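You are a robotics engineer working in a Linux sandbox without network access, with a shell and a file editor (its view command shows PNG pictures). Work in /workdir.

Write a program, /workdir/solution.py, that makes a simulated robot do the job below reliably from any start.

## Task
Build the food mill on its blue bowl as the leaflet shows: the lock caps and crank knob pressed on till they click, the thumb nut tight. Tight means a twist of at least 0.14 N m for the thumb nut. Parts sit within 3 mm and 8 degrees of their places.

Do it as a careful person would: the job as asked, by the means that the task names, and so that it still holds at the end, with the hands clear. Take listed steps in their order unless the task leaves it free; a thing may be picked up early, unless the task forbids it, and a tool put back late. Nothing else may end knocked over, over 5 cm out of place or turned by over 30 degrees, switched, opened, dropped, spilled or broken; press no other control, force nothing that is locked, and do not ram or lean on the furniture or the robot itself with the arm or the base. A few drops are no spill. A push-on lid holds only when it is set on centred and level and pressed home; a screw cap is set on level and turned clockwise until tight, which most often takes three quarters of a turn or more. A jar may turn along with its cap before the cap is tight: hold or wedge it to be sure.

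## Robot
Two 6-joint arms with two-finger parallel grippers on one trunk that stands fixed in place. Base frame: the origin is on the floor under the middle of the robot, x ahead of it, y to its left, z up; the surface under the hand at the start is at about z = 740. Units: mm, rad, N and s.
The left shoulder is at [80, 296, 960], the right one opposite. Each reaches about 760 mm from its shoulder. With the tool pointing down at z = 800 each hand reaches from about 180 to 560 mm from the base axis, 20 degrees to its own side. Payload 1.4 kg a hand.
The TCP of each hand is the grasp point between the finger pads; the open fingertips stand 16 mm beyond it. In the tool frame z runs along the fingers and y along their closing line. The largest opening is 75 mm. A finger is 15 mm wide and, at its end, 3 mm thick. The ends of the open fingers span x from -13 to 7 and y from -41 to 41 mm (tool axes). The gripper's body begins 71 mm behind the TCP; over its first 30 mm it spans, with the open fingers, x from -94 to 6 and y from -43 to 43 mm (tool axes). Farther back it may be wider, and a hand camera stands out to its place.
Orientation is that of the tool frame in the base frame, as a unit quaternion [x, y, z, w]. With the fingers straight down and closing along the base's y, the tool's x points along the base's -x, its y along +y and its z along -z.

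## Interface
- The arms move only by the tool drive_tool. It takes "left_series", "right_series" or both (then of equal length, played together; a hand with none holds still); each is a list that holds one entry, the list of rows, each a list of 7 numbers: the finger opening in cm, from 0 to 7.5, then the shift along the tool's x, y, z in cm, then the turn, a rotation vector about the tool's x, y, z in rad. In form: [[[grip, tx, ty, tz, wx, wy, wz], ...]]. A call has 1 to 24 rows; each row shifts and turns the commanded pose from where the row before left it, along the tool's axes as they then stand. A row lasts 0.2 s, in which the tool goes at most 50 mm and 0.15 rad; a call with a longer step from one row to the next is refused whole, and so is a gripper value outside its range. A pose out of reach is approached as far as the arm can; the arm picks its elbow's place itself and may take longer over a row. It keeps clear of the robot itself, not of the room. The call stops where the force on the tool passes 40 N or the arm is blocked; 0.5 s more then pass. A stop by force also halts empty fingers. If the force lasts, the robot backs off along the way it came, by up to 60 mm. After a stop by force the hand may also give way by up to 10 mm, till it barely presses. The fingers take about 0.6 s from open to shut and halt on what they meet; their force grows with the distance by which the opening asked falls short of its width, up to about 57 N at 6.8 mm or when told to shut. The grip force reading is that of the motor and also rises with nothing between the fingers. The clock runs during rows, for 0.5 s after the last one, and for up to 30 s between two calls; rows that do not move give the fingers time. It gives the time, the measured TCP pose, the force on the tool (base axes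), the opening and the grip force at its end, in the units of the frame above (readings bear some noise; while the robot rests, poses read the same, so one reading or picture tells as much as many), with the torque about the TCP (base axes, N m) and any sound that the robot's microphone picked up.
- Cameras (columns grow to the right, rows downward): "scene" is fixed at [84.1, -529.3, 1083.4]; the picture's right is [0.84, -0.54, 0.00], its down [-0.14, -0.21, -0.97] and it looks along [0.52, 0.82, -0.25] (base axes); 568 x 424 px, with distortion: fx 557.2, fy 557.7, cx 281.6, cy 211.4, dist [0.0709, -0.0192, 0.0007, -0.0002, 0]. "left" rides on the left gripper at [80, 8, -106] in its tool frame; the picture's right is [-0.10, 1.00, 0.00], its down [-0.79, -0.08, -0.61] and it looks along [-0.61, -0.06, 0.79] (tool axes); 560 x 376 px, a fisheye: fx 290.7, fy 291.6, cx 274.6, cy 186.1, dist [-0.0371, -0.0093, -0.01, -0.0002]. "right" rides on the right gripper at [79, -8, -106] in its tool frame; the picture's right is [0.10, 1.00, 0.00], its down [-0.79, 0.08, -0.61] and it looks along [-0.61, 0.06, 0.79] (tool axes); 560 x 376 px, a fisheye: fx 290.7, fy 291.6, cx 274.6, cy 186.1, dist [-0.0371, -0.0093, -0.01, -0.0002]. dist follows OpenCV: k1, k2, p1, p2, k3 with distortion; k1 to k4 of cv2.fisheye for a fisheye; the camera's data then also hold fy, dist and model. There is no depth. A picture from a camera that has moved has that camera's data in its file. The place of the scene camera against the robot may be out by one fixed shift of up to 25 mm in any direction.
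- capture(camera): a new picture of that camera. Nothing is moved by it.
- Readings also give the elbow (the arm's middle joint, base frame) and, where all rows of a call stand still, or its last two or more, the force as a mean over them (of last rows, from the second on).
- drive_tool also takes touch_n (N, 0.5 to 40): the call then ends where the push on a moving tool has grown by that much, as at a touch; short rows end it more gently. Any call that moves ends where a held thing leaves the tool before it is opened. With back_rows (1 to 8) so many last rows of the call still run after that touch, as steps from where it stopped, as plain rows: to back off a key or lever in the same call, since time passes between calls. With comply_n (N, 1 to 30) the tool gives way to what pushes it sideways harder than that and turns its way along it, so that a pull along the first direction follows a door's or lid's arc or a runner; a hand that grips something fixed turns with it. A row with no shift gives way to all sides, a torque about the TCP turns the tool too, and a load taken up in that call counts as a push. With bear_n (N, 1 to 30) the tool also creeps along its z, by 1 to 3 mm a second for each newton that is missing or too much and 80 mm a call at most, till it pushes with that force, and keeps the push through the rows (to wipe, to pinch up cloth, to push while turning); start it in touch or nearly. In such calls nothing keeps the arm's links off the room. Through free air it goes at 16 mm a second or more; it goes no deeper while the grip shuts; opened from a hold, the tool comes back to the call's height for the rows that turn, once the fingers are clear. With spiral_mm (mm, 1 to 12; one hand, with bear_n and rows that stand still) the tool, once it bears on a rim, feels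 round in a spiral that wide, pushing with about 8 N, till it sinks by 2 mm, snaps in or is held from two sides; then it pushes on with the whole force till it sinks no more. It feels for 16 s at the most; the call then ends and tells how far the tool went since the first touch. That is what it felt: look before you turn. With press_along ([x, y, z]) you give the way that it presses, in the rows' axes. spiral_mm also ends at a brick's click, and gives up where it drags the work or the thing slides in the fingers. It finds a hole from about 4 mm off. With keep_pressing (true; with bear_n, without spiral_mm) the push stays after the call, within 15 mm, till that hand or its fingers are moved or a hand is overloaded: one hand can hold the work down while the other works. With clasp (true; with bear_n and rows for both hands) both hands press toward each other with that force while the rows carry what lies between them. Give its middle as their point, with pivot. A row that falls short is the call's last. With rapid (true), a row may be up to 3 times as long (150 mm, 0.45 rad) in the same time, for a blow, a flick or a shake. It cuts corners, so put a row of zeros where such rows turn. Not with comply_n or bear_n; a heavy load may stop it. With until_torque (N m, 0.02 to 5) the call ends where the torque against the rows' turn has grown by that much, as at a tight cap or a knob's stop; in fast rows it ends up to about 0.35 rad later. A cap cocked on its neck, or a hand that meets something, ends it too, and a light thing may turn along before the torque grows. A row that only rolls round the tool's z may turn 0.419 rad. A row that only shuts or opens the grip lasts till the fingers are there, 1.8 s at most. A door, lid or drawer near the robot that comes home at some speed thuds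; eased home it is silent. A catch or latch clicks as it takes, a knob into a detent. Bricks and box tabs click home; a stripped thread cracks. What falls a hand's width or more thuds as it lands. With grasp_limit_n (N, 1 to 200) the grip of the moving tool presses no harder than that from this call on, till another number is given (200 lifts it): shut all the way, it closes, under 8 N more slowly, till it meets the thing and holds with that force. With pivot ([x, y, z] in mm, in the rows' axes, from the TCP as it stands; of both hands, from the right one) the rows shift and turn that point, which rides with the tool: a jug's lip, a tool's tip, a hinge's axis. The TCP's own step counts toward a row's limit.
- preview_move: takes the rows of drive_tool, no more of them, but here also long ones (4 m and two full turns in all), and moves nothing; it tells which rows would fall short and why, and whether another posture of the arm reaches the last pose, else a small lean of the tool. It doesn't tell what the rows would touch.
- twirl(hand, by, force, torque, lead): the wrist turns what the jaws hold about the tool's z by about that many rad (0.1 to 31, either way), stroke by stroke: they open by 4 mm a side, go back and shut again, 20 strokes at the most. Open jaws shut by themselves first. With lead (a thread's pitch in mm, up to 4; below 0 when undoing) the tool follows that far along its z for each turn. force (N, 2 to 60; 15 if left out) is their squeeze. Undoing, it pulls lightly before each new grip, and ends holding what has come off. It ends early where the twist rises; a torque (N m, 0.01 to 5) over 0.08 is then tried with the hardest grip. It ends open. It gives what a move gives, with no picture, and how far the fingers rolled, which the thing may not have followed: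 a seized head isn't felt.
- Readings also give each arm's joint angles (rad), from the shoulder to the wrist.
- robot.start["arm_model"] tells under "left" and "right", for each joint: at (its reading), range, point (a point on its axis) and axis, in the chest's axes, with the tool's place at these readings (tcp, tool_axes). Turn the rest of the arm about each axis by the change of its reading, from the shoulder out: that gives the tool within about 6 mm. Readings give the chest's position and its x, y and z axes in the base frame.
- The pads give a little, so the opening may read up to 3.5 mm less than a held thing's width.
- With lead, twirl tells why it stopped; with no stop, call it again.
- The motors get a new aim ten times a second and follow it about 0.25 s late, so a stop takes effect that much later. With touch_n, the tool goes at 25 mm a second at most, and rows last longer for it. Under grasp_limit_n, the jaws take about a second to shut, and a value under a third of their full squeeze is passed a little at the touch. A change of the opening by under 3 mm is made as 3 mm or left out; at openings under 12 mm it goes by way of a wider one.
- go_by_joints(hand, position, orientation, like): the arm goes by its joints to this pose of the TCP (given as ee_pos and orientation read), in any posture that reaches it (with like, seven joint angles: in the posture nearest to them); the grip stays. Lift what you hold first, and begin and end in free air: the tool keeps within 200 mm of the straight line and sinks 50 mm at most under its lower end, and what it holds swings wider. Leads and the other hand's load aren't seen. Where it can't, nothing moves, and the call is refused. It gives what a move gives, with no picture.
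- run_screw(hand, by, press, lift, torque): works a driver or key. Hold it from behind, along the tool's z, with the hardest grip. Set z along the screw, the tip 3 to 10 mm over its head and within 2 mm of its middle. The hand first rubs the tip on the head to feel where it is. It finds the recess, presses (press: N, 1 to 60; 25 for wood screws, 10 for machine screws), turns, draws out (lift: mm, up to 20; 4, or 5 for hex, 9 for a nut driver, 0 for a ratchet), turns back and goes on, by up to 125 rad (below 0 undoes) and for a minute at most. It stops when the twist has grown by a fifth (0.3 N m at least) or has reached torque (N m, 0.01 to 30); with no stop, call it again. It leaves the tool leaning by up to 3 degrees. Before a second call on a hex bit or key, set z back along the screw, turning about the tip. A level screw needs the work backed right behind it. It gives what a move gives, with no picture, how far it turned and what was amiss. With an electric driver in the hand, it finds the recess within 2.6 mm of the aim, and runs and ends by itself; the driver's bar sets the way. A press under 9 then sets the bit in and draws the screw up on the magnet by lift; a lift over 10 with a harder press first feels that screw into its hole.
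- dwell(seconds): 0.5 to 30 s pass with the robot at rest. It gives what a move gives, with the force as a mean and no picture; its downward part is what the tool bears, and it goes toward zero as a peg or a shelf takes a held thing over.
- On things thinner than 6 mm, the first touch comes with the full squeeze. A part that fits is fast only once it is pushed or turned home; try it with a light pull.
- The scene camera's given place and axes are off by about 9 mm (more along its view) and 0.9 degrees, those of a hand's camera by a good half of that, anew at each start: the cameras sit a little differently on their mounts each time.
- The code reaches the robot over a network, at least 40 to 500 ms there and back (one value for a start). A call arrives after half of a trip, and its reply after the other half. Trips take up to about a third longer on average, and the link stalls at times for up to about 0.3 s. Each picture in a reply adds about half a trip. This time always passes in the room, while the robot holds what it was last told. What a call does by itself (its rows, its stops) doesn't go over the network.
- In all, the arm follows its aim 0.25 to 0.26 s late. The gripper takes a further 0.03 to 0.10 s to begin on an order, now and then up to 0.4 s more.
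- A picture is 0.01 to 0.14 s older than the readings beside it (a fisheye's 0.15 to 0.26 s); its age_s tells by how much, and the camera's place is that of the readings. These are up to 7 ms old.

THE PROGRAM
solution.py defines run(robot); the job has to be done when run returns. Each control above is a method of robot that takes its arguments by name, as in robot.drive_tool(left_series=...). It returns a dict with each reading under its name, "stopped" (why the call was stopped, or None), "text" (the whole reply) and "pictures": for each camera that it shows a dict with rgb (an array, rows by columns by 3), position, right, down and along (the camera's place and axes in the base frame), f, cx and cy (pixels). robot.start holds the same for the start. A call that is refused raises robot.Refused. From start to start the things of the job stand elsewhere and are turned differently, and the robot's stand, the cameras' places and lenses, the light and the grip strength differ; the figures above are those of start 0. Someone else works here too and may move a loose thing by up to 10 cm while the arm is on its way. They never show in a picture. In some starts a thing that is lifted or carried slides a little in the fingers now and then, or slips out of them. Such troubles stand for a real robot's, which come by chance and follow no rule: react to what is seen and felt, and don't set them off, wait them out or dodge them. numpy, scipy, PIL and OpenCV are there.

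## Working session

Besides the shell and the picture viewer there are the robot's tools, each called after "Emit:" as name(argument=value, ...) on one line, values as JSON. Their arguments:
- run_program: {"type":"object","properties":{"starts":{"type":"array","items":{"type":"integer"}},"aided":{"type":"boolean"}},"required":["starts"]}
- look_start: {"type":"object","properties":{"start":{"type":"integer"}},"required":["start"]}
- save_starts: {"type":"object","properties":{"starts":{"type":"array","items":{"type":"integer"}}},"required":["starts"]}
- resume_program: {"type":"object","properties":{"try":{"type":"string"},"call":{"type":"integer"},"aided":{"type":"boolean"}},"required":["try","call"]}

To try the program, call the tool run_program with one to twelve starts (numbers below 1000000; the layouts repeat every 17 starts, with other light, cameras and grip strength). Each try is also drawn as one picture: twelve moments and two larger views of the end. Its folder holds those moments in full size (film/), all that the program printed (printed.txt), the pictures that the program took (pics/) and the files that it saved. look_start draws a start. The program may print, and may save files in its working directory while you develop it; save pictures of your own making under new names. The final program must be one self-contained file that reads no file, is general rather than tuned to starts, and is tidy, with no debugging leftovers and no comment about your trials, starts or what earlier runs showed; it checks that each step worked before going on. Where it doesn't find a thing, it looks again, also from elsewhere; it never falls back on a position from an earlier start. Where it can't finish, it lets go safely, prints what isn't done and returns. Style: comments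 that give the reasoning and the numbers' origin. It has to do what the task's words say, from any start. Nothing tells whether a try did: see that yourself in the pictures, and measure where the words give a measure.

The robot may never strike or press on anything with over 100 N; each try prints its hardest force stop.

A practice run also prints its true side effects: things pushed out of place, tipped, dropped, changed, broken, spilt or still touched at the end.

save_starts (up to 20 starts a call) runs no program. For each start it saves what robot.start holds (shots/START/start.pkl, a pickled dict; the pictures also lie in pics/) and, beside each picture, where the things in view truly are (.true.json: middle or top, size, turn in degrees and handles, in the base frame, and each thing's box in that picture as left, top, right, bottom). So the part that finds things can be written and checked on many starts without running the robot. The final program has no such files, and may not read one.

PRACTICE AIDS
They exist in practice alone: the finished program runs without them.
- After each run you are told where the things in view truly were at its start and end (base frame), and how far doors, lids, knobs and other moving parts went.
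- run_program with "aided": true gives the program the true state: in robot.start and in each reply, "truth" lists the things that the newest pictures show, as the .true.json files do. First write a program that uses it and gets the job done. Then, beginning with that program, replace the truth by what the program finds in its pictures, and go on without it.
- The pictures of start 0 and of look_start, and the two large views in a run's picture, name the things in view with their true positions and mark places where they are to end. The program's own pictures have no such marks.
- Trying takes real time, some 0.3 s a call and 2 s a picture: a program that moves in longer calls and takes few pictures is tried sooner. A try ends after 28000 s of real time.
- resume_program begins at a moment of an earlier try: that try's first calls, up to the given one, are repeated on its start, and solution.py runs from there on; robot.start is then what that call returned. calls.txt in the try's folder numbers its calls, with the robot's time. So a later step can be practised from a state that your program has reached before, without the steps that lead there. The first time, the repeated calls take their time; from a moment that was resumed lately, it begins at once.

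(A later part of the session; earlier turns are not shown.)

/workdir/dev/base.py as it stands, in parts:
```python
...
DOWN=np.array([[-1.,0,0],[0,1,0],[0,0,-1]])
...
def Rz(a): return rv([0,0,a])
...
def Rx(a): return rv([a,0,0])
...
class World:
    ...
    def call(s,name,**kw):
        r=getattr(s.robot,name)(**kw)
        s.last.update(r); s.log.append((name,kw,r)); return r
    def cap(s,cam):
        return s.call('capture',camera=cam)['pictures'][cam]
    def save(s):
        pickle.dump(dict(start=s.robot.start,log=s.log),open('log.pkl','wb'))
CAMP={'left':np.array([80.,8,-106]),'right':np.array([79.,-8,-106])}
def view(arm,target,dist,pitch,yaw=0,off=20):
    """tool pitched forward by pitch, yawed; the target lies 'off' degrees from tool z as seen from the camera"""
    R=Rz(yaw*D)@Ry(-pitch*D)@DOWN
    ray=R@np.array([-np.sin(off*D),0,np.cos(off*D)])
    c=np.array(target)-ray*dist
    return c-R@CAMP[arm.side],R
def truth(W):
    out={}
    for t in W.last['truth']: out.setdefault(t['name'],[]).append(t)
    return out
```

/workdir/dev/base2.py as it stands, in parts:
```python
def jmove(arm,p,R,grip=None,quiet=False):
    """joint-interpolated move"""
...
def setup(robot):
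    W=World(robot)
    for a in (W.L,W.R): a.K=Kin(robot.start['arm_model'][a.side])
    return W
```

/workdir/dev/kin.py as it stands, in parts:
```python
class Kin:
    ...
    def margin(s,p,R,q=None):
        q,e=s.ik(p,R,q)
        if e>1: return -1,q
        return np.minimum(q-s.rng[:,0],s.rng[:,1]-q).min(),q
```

View /workdir/v/a.png

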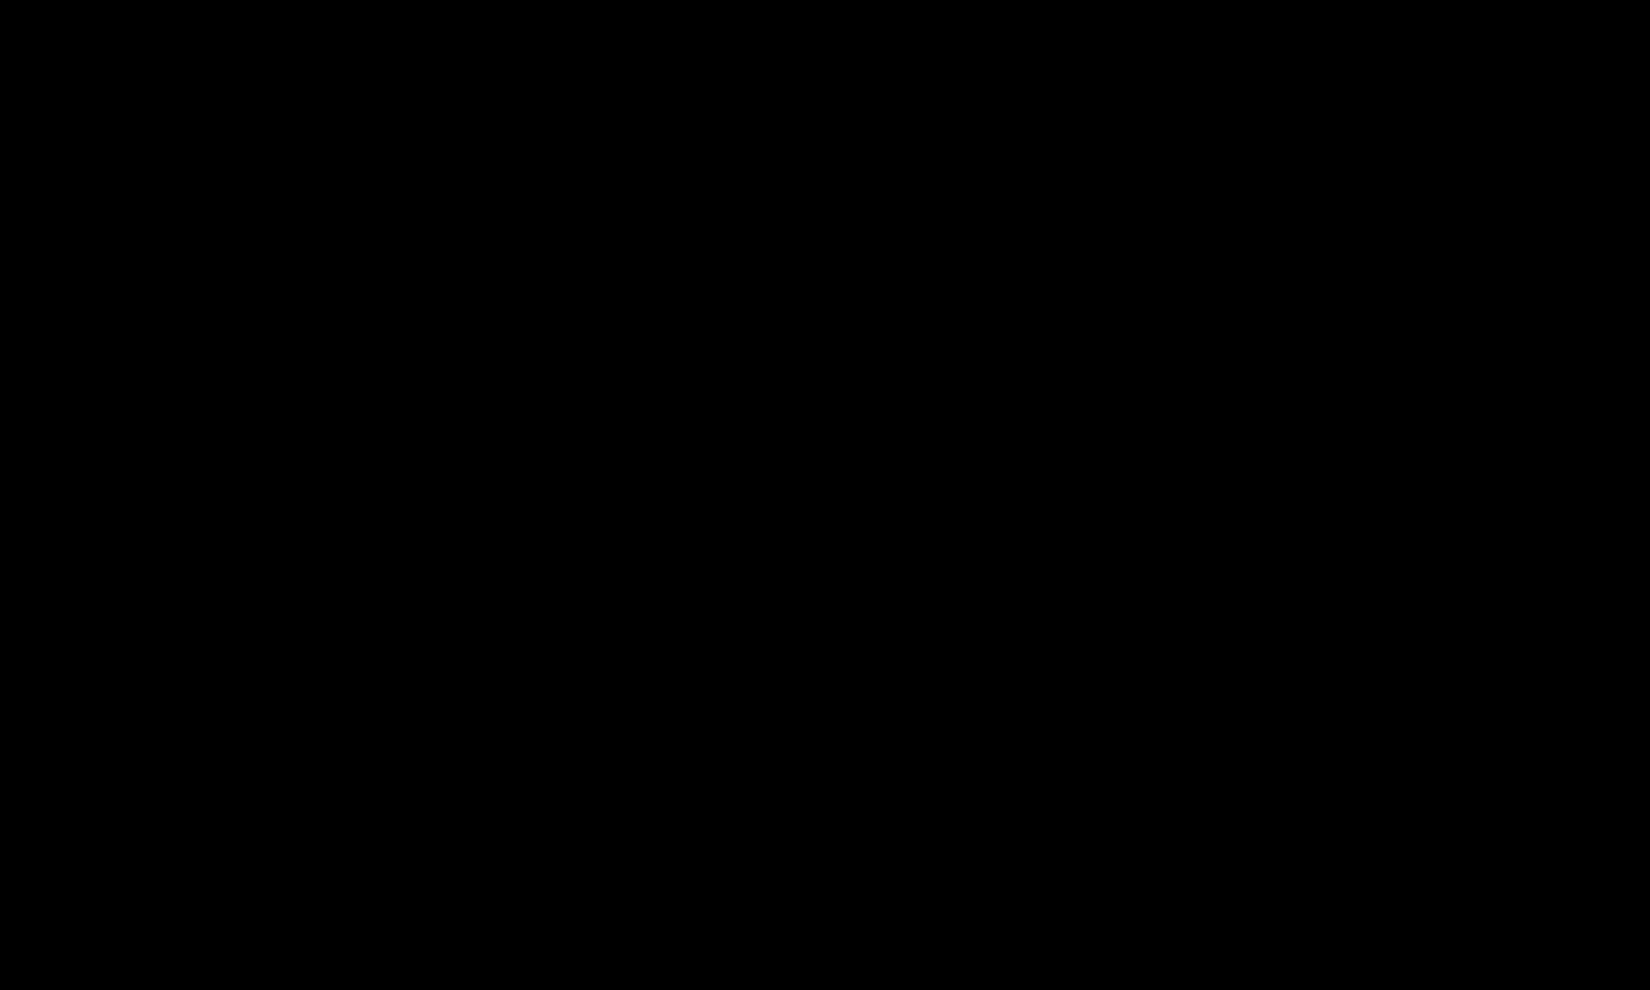

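View /workdir/v/b.png

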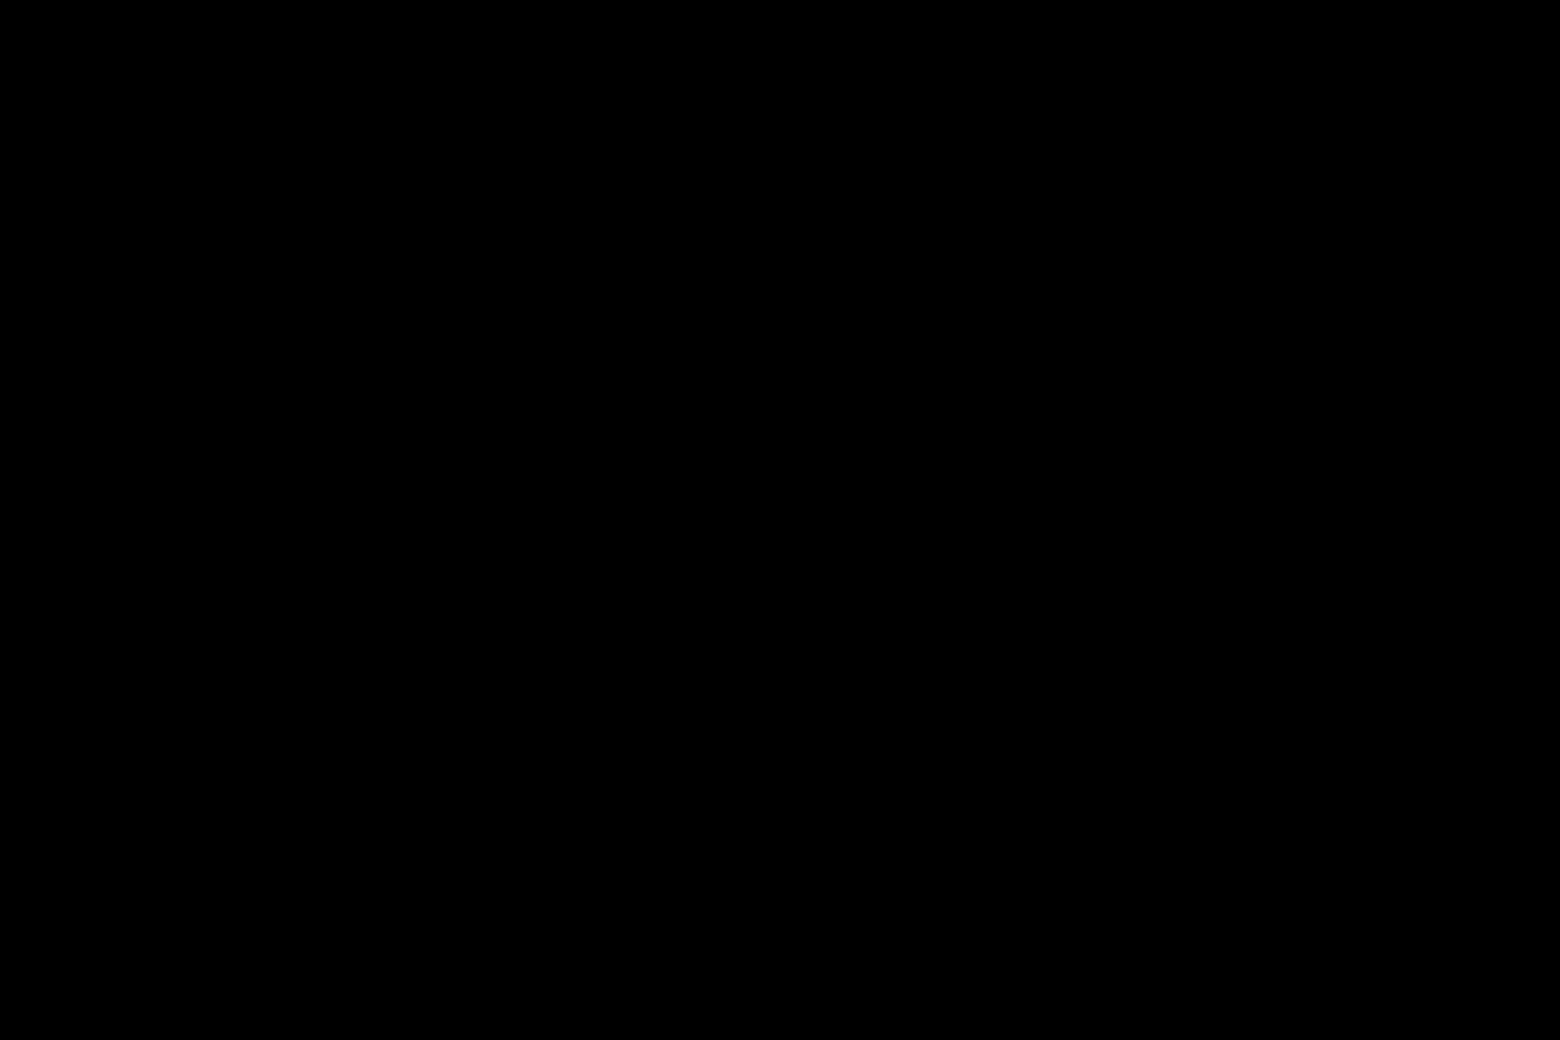

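```bash
cd /workdir; cat > crop.py <<'E'
import pickle,sys,cv2,numpy as np
def load(run):
    L=pickle.load(open(f'runs/{run}/log.pkl','rb'))
    return L,[(i,k['camera'],r) for i,(n,k,r) in enumerate(L['log']) if n=='capture']
def proj(p,X):
    M=np.array([p['right'],p['down'],p['along']]);x=(np.atleast_2d(X)-p['position'])@M.T
    r=np.hypot(x[:,0],x[:,1]);th=np.arctan2(r,x[:,2]);k=p['dist']
    td=th*(1+k[0]*th**2+k[1]*th**4+k[2]*th**6+k[3]*th**8)
    return np.c_[p['f']*td*x[:,0]/r+p['cx'],p['fy']*td*x[:,1]/r+p['cy']]
def crop(r,cam,name,size=400,pad=1.25,flip=True,extra=14):
    p=r['pictures'][cam];im=p['rgb'][:,:,::-1]
    ts=[t for t in r['truth'] if t['name']==name]
    if not ts: return np.zeros((size,size,3),np.uint8)
    ts.sort(key=lambda t:np.linalg.norm(t['centre']-p['position']))
    t=ts[0];c=proj(p,t['centre'])[0];h=max(t['size'])*pad*290/np.linalg.norm(t['centre']-p['position'])+extra
    k=size/h;s=-1 if flip else 1
    M=np.array([[s*k,0,size/2-s*k*c[0]],[0,s*k,size/2-s*k*c[1]]])
    return cv2.warpAffine(np.ascontiguousarray(im),M,(size,size),flags=cv2.INTER_CUBIC)
def sheet(ims,n,fn='v/a.png'):
    ims=list(ims)
    while len(ims)%n: ims.append(ims[0]*0)
    cv2.imwrite(fn,np.vstack([np.hstack(ims[i:i+n]) for i in range(0,len(ims),n)]))
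E
python3 - <<'E'
from crop import *
L,C=load('005_start0')
print(C[0][2]['truth'][:2])
names=['mill hopper']*3+['mill crank']*2+['rotor spring']*2+['spring collar']*2+['lock cap']*1+['thumb nut']*2+['crank knob']*2+['mill bowl']*2+['mill rotor']*3+['sieve disc','mill bridge','mill rotor']
ims=[crop(r,c,n,280,extra=24) for (i,c,r),n in zip(C,names)]
sheet([ims[i] for i in (3,4,5,6,7,8,9,10,11,12,13,14,15,19,20)],5)
ims=[crop(r,c,n,460,pad=1.05) for (i,c,r),n in zip(C,names)]
sheet([ims[i] for i in (0,1,2,16,17,21)],3,'v/b.png')
E
```

```text
[{'name': 'mill bowl', 'centre': [525.0, 252.0, 771.0], 'size': [126.0, 126.0, 62.0], 'yaw': -91.0, 'tilt': 0, 'foot_top_z': [740.0, 802.0]}, {'name': 'mill hopper', 'centre': [553.0, 457.0, 786.0], 'size': [170.0, 128.0, 93.0], 'yaw': -79.0, 'tilt': 0, 'foot_top_z': [740.0, 833.0]}]
```

View /workdir/v/a.png

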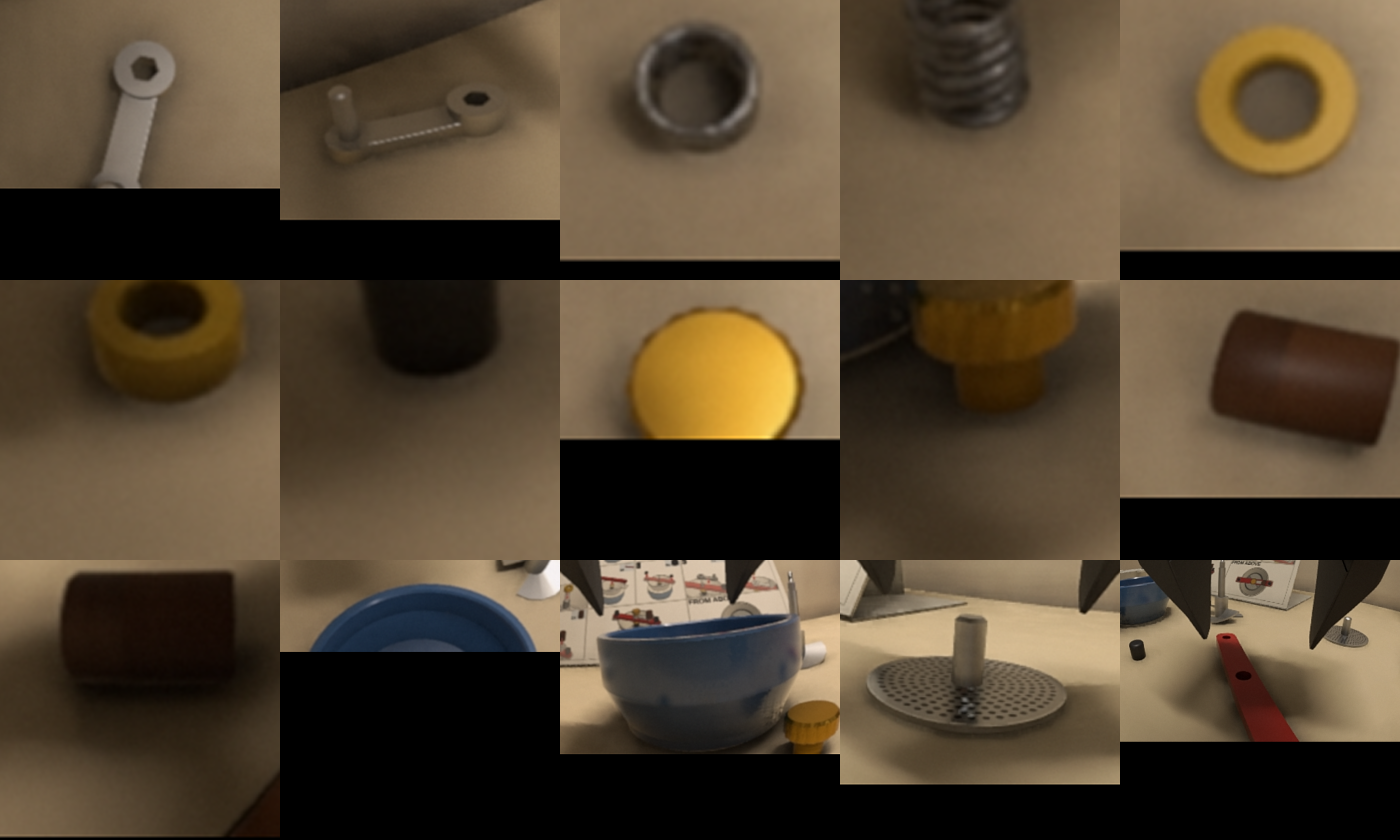

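View /workdir/v/b.png

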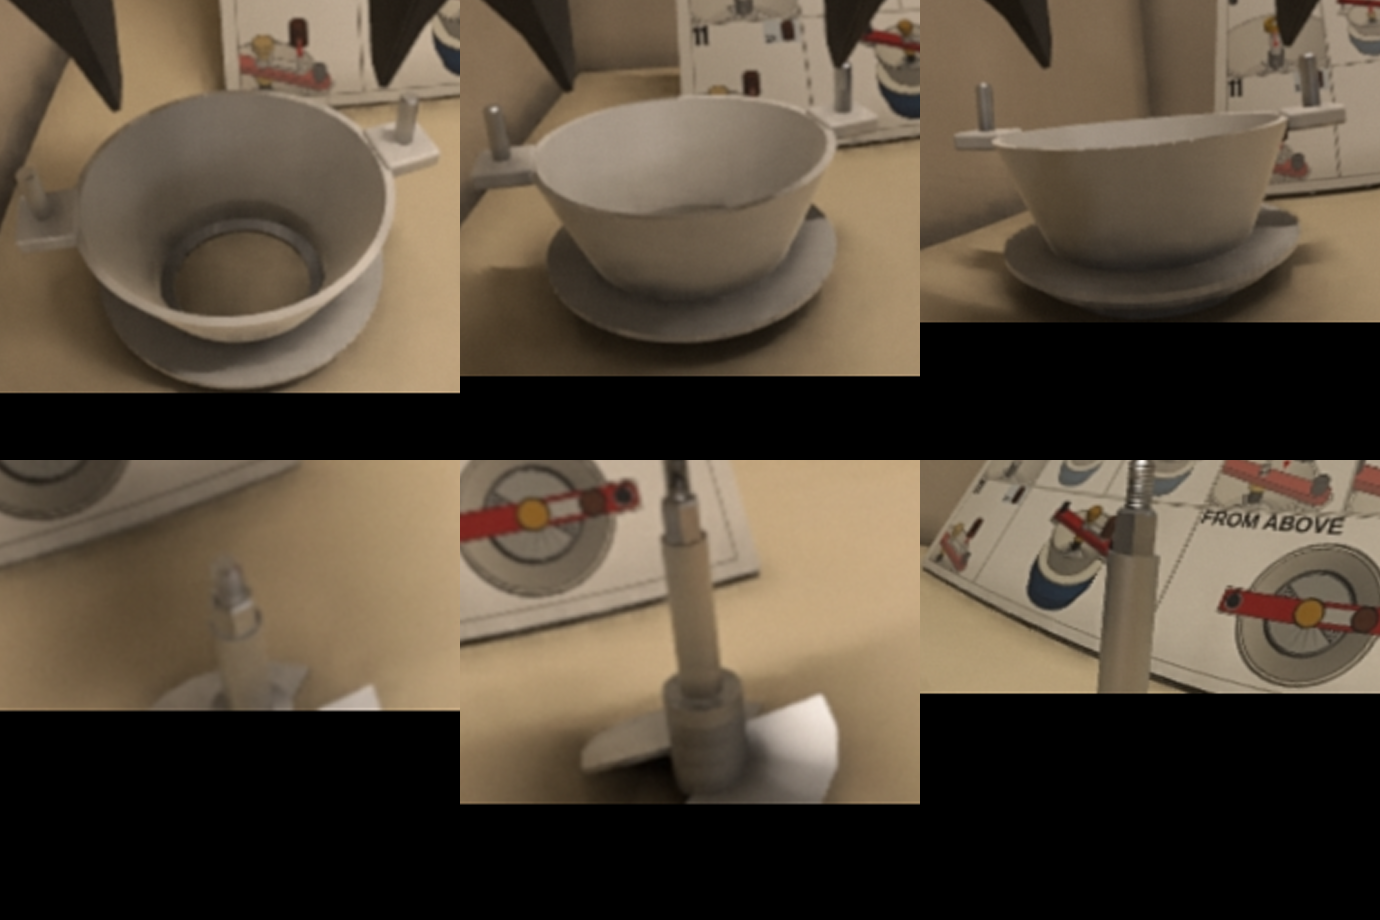

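```bash
cd /workdir; cat > dev/e4.py <<'E'
def run(robot):
    W=setup(robot); L=W.L; R=W.R
    rng=np.random.default_rng(1)
    T=truth(W)
    jmove(R,[273,-350,1000],DOWN)
    for arm,sg in ((L,1),(R,-1)):
        n=0
        while n<45:
            tgt=np.array([rng.uniform(330,600),rng.uniform(0,400) if sg>0 else rng.uniform(-200,150),750])
            az=np.arctan2(tgt[1]-300*sg,tgt[0]-60)/D
            p,Rr=view(arm,tgt,rng.uniform(230,380),rng.uniform(-10,45),az+rng.uniform(-70,70),rng.uniform(15,30))
            Rr=Rr@Rx(rng.uniform(-12,12)*D)
            c=p+Rr@CAMP[arm.side]
            if p[2]<890 or c[2]<900 or c[0]<200 or p[0]>600 or (p+Rr@[-94,0,-71])[0]>690 or abs(c[1])>520: continue
            if arm.K.margin(p,Rr,[0,0.5,1.3,1.0,1.57,0])[0]<0.08: continue
            if jmove(arm,p,Rr,quiet=True):
                W.call('dwell',seconds=0.5); W.cap(arm.side); n+=1
        jmove(arm,[300,350*sg,1000],DOWN)
    # gripper seen by the other hand
    for g in (75,20):
        for yaw in (0,-90):
            jmove(L,[400,110,930],Rz(yaw*D)@DOWN,grip=g)
            p,Rr=view(R,[430 if yaw==0 else 400,110,985],260,75,80,22)
            jmove(R,p,Rr); W.call('dwell',seconds=0.5); W.cap('right'); W.cap('left')
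    W.save()
E
cat dev/base.py dev/kin.py dev/base2.py dev/e4.py > solution.py
```

```text
(no output)
```

Emit:
run_program(starts=[0,8,11], aided=true)

```text
start 0: the program ran to its end; ended at 412 s after 394 calls; force stops 0; side effects: none; picture: runs/006_start0/film.png
truly, at the start (base frame, mm): mill bowl middle [525.0, 252.0, 771.0], turned -91.0 degrees; mill hopper middle [553.0, 457.0, 786.0], turned -79.0 degrees; sieve disc middle [614.0, -77.0, 754.0], turned -123.0 degrees; mill rotor middle [570.0, 109.0, 790.0], turned -51.0 degrees; rotor spring middle [348.0, 419.0, 750.0], turned 7.0 degrees; spring collar middle [342.0, 238.0, 745.0], turned -31.0 degrees; mill bridge middle [449.0, -15.0, 745.0], turned 49.0 degrees; mill crank middle [382.0, 536.0, 753.0], turned 162.0 degrees; lock cap middle [413.0, 94.0, 748.0], turned 126.0 degrees; lock cap middle [384.0, 294.0, 748.0], turned 119.0 degrees; thumb nut middle [409.0, 190.0, 751.0], turned 179.0 degrees; crank knob middle [300.0, 105.0, 751.0], turned -149.0 degrees; red tin lid middle [324.0, -165.0, 746.0], turned -91.0 degrees; annatto tin middle [409.0, -166.0, 764.0], turned -91.0 degrees; orange tin lid middle [322.0, -245.0, 746.0], turned -91.0 degrees; thyme tin middle [407.0, -246.0, 764.0], turned -91.0 degrees
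truly, at the end (base frame, mm): mill bowl middle [525.0, 252.0, 771.0], turned -91.0 degrees; mill hopper middle [553.0, 457.0, 786.0], turned -79.0 degrees; sieve disc middle [614.0, -77.0, 754.0], turned -123.0 degrees; mill rotor middle [570.0, 109.0, 790.0], turned -51.0 degrees; rotor spring middle [348.0, 419.0, 750.0], turned 7.0 degrees; spring collar middle [342.0, 238.0, 745.0], turned -31.0 degrees; mill bridge middle [449.0, -15.0, 745.0], turned 49.0 degrees; mill crank middle [382.0, 536.0, 753.0], turned 162.0 degrees; lock cap middle [413.0, 94.0, 748.0], turned 126.0 degrees; lock cap middle [384.0, 294.0, 748.0], turned 119.0 degrees; thumb nut middle [409.0, 190.0, 751.0], turned 179.0 degrees; crank knob middle [300.0, 105.0, 751.0], turned -149.0 degrees; annatto tin middle [409.0, -166.0, 764.0], turned -91.0 degrees; thyme tin middle [407.0, -246.0, 764.0], turned -91.0 degrees; spice deck middle [548.0, -233.0, 755.0], turned -76.0 degrees; leaflet middle [774.0, 249.0, 873.0], turned -91.0 degrees
right cmd [ 272.97 -349.99 1000.  ] err [0.43 0.79 0.2 ] rot [-0.46  0.11 -1.15]
left cmd [ 300.  350. 1000.] err [ 7.7 -3.5 -3.4] rot [-0.46 -2.06  1.26]
right cmd [ 300. -350. 1000.] err [ 1.5  1.7 -0.5] rot [ 0.34 -0.11  1.26]
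left cmd [400. 110. 930.] err [-1.8 -1.3 -0.6] rot [-0.23  0.34 -1.03]
right cmd [ 398.64  -21.78 1002.19] err [-1.04 -1.82 -4.79] rot [-1.28  2.14 -1.44]
left cmd [400. 110. 930.] err [-2.3 -0.3 -3.1] rot [0.08 0.73 1.62]
right cmd [ 368.63  -21.78 1002.19] err [-1.83  1.78 -2.99] rot [-0.39  0.69  0.89]
left cmd [400. 110. 930.] err [ 0.7 -0.3 -0.7] rot [-0.34 -0.23 -1.72]
right cmd [ 398.63  -21.79 1002.19] err [2.07 0.79 0.81] rot [-0.02 -0.16 -0.86]
left cmd [400. 110. 930.] err [-2.3 -0.1 -2.8] rot [-0.08  0.57  1.94]
right cmd [ 368.63  -21.78 1002.19] err [-1.53  1.18 -2.99] rot [-0.4   0.56  0.79]

start 8: the program ran to its end; ended at 356 s after 400 calls; force stops 3, the hardest at 47 N; side effects: none; picture: runs/006_start8/film.png
truly, at the start (base frame, mm): mill bowl middle [514.0, 116.0, 771.0], turned -92.0 degrees; mill hopper middle [561.0, 349.0, 786.0], turned -138.0 degrees; sieve disc middle [570.0, -169.0, 754.0], turned 142.0 degrees; mill rotor middle [564.0, -33.0, 790.0], turned -40.0 degrees; rotor spring middle [423.0, -223.0, 750.0], turned 115.0 degrees; spring collar middle [301.0, -192.0, 745.0], turned 59.0 degrees; mill bridge middle [399.0, -77.0, 745.0], turned 37.0 degrees; mill crank middle [345.0, 335.0, 753.0], turned -126.0 degrees; lock cap middle [474.0, 242.0, 748.0], turned -11.0 degrees; lock cap middle [305.0, 142.0, 748.0], turned -88.0 degrees; thumb nut middle [343.0, 16.0, 751.0], turned 59.0 degrees; crank knob middle [387.0, 216.0, 751.0], turned -70.0 degrees; red tin lid middle [324.0, -306.0, 746.0], turned -91.0 degrees; annatto tin middle [409.0, -307.0, 764.0], turned -91.0 degrees; orange tin lid middle [322.0, -386.0, 746.0], turned -91.0 degrees; thyme tin middle [407.0, -387.0,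 764.0], turned -91.0 degrees
truly, at the end (base frame, mm): mill bowl middle [514.0, 116.0, 771.0], turned -92.0 degrees; mill hopper middle [561.0, 349.0, 786.0], turned -138.0 degrees; sieve disc middle [570.0, -169.0, 754.0], turned 142.0 degrees; mill rotor middle [564.0, -33.0, 790.0], turned -40.0 degrees; rotor spring middle [423.0, -223.0, 750.0], turned 115.0 degrees; spring collar middle [301.0, -192.0, 745.0], turned 59.0 degrees; mill bridge middle [399.0, -77.0, 745.0], turned 37.0 degrees; mill crank middle [345.0, 335.0, 753.0], turned -126.0 degrees; lock cap middle [474.0, 242.0, 748.0], turned -11.0 degrees; lock cap middle [305.0, 142.0, 748.0], turned -88.0 degrees; thumb nut middle [343.0, 16.0, 751.0], turned 59.0 degrees; crank knob middle [387.0, 216.0, 751.0], turned -70.0 degrees; annatto tin middle [409.0, -307.0, 764.0], turned -91.0 degrees; red tin lid middle [324.0, -306.0, 746.0], turned -91.0 degrees; leaflet middle [774.0, 107.0, 873.0], turned -91.0 degrees
right cmd [ 273. -350. 1000.] err [ 3.3  1.7 -0.8] rot [-0.11 -0.11 -1.15]
STOP stopped in row 6 (left hand): the force on the tool passed its limit at 47 N (the readings are from after the stop); the commanded pose is now the measured one
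STOP stopped in row 5 (left hand): the force on the tool passed its limit at 40 N (the readings are from after the stop); the commanded pose is now the measured one
STOP stopped in row 5 (left hand): the force on the tool passed its limit at 40 N (the readings are from after the stop); the commanded pose is now the measured one
left cmd [ 300.  350. 1000.] err [ 0.   7.1 -1.5] rot [ 2.75  0.46 -0.92]
right cmd [ 300. -350. 1000.] err [ 5.   1.9 -1.1] rot [ 0.34 -0.23  1.15]
left cmd [400. 110. 930.] err [-11.8   8.6  -7.2] rot [ 2.18  1.37 -2.41]
right cmd [ 398.64  -21.78 1002.19] err [ 4.26 -1.82 -5.69] rot [-1.11  2.02 -1.83]
left cmd [400. 110. 930.] err [-12.3   8.1  -9. ] rot [2.51 1.38 0.41]
right cmd [ 368.63  -21.78 1002.19] err [ 4.37  1.08 -5.19] rot [-0.33  0.8   0.47]
left cmd [400. 110. 930.] err [-9.7  6.9 -7.9] rot [ 1.6   0.57 -2.98]
right cmd [ 398.63  -21.79 1002.19] err [ 7.77  0.59 -0.99] rot [ 0.03 -0.17 -1.38]
left cmd [400. 110. 930.] err [-11.6   7.6  -9.1] rot [2.43 1.46 0.49]
right cmd [ 368.63  -21.78 1002.19] err [ 4.27  2.68 -4.29] rot [-0.34  0.7   0.6 ]

start 11: the program ran to its end; ended at 382 s after 394 calls; force stops 0; side effects: none; picture: runs/006_start11/film.png
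truly, at the start (base frame, mm): mill bowl middle [538.0, 151.0, 771.0], turned -89.0 degrees; mill hopper middle [585.0, 353.0, 786.0], turned -72.0 degrees; sieve disc middle [640.0, -144.0, 754.0], turned -39.0 degrees; mill rotor middle [603.0, 1.0, 790.0], turned -54.0 degrees; rotor spring middle [452.0, 257.0, 750.0], turned -30.0 degrees; spring collar middle [327.0, 281.0, 745.0], turned -25.0 degrees; mill bridge middle [474.0, -70.0, 745.0], turned 26.0 degrees; mill crank middle [415.0, 304.0, 753.0], turned 59.0 degrees; lock cap middle [389.0, 241.0, 748.0], turned -160.0 degrees; lock cap middle [322.0, 121.0, 748.0], turned -25.0 degrees; thumb nut middle [397.0, 115.0, 751.0], turned 94.0 degrees; crank knob middle [337.0, 66.0, 751.0], turned -65.0 degrees; red tin lid middle [359.0, -271.0, 746.0], turned -91.0 degrees; annatto tin middle [444.0, -272.0, 764.0], turned -91.0 degrees; orange tin lid middle [358.0, -351.0, 746.0], turned -91.0 degrees; thyme tin middle [443.0, -352.0, 764.0], turned -91.0 degrees
truly, at the end (base frame, mm): mill bowl middle [538.0, 151.0, 771.0], turned -89.0 degrees; mill hopper middle [585.0, 353.0, 786.0], turned -72.0 degrees; sieve disc middle [640.0, -144.0, 754.0], turned -39.0 degrees; mill rotor middle [603.0, 1.0, 790.0], turned -54.0 degrees; rotor spring middle [452.0, 257.0, 750.0], turned -30.0 degrees; spring collar middle [327.0, 281.0, 745.0], turned -25.0 degrees; mill bridge middle [474.0, -70.0, 745.0], turned 26.0 degrees; mill crank middle [415.0, 304.0, 753.0], turned 59.0 degrees; lock cap middle [389.0, 241.0, 748.0], turned -160.0 degrees; lock cap middle [322.0, 121.0, 748.0], turned -25.0 degrees; thumb nut middle [397.0, 115.0, 751.0], turned 94.0 degrees; crank knob middle [337.0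, 66.0, 751.0], turned -65.0 degrees; annatto tin middle [444.0, -272.0, 764.0], turned -91.0 degrees; red tin lid middle [359.0, -271.0, 746.0], turned -91.0 degrees; leaflet middle [809.0, 142.0, 873.0], turned -91.0 degrees
right cmd [ 273. -350. 1000.] err [-1.3  2.6  0.7] rot [-0.34  0.57 -1.26]
left cmd [ 300.  350. 1000.] err [10.5 -1.8 -0.1] rot [-0.8  -2.29  1.26]
right cmd [ 300. -350. 1000.] err [ 5.1  0.8 -0.4] rot [ 0.34 -0.34  1.49]
left cmd [400. 110. 930.] err [-1.9 -0.7  1.6] rot [-0.46  0.23 -1.26]
right cmd [ 398.64  -21.78 1002.19] err [ 0.56 -0.82 -4.79] rot [-1.11  2.08 -1.38]
left cmd [400. 110. 930.] err [-2.3 -1.1 -3.1] rot [-0.    0.49  0.97]
right cmd [ 368.63  -21.78 1002.19] err [-2.23  2.08 -0.49] rot [-0.17  0.54  0.79]
left cmd [400. 110. 930.] err [ 1.4 -2.1  0. ] rot [-0.57 -0.34 -1.38]
right cmd [ 398.63  -21.79 1002.19] err [1.47 1.09 2.01] rot [ 0.19 -0.4  -0.83]
left cmd [400. 110. 930.] err [-2.1 -0.4 -2.2] rot [0.08 0.57 1.94]
right cmd [ 368.63  -21.78 1002.19] err [-2.13  1.98  0.61] rot [-0.19  0.31  0.82]
```

```bash
cd /workdir; ls runs; pip list 2>/dev/null | head -40; which gcc cc g++
```

```text
002_start1
003_start0
004_start0
005_start0
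006_start0
006_start11
006_start8which: no gcc in (/usr/local/sbin:/usr/local/bin:/usr/sbin:/usr/bin:/sbin:/bin)
which: no cc in (/usr/local/sbin:/usr/local/bin:/usr/sbin:/usr/bin:/sbin:/bin)
which: no g++ in (/usr/local/sbin:/usr/local/bin:/usr/sbin:/usr/bin:/sbin:/bin)
```

```bash
cd /workdir; python3 - <<'E'
exec(open('dev/base.py').read());exec(open('dev/kin.py').read())
from crop import *
L,C=load('006_start8')
for i,(n,k,r) in enumerate(L['log']):
    if r.get('stopped'):
        R=Rot.from_quat(r['left_orientation']).as_matrix();p=np.array(r['left_ee_pos'])
        print(i,p,'cam',p+R@CAMP['left'],'body',p+R@[-94,0,-71],r['left_wrist_force'],r['left_joint angles'],r['left_elbow'])
L,C=load('006_start11')
ims=[cv2.resize(r['pictures'][c]['rgb'][::-1,::-1,::-1],None,fx=1,fy=1) for i,c,r in C[-8:]]
ims=[np.uint8(255*(i/255)**0.6) for i in ims]
sheet([ims[i] for i in (0,2,6,1,5,4)],3)
E
```

```text
46 [380.7 364.6 964.3] cam [ 324.46  450.07 1049.34] body [ 401.31  289.93 1053.05] [0.5, -4.7, 1.9] [-0.148, 0.026, 0.0, 1.862, 0.993, 1.422, -1.225] [85.8, 304.1, 1224.0]
74 [359.3 360.5 961.1] cam [ 331.    449.31 1056.04] body [ 401.75  286.88 1042.68] [-2.7, -1.8, -1.5] [-0.136, 0.201, 0.0, 1.665, 1.299, 1.438, -1.243] [132.0, 310.0, 1219.1]
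126 [415.3 389.4 918.4] cam [ 335.02  450.26 1005.3 ] body [ 460.92  324.9  1005.79] [0.2, -3.6, -2.0] [-0.173, 0.223, 0.0, 1.826, 0.81, 1.522, -0.923] [136.9, 314.0, 1216.9]
```

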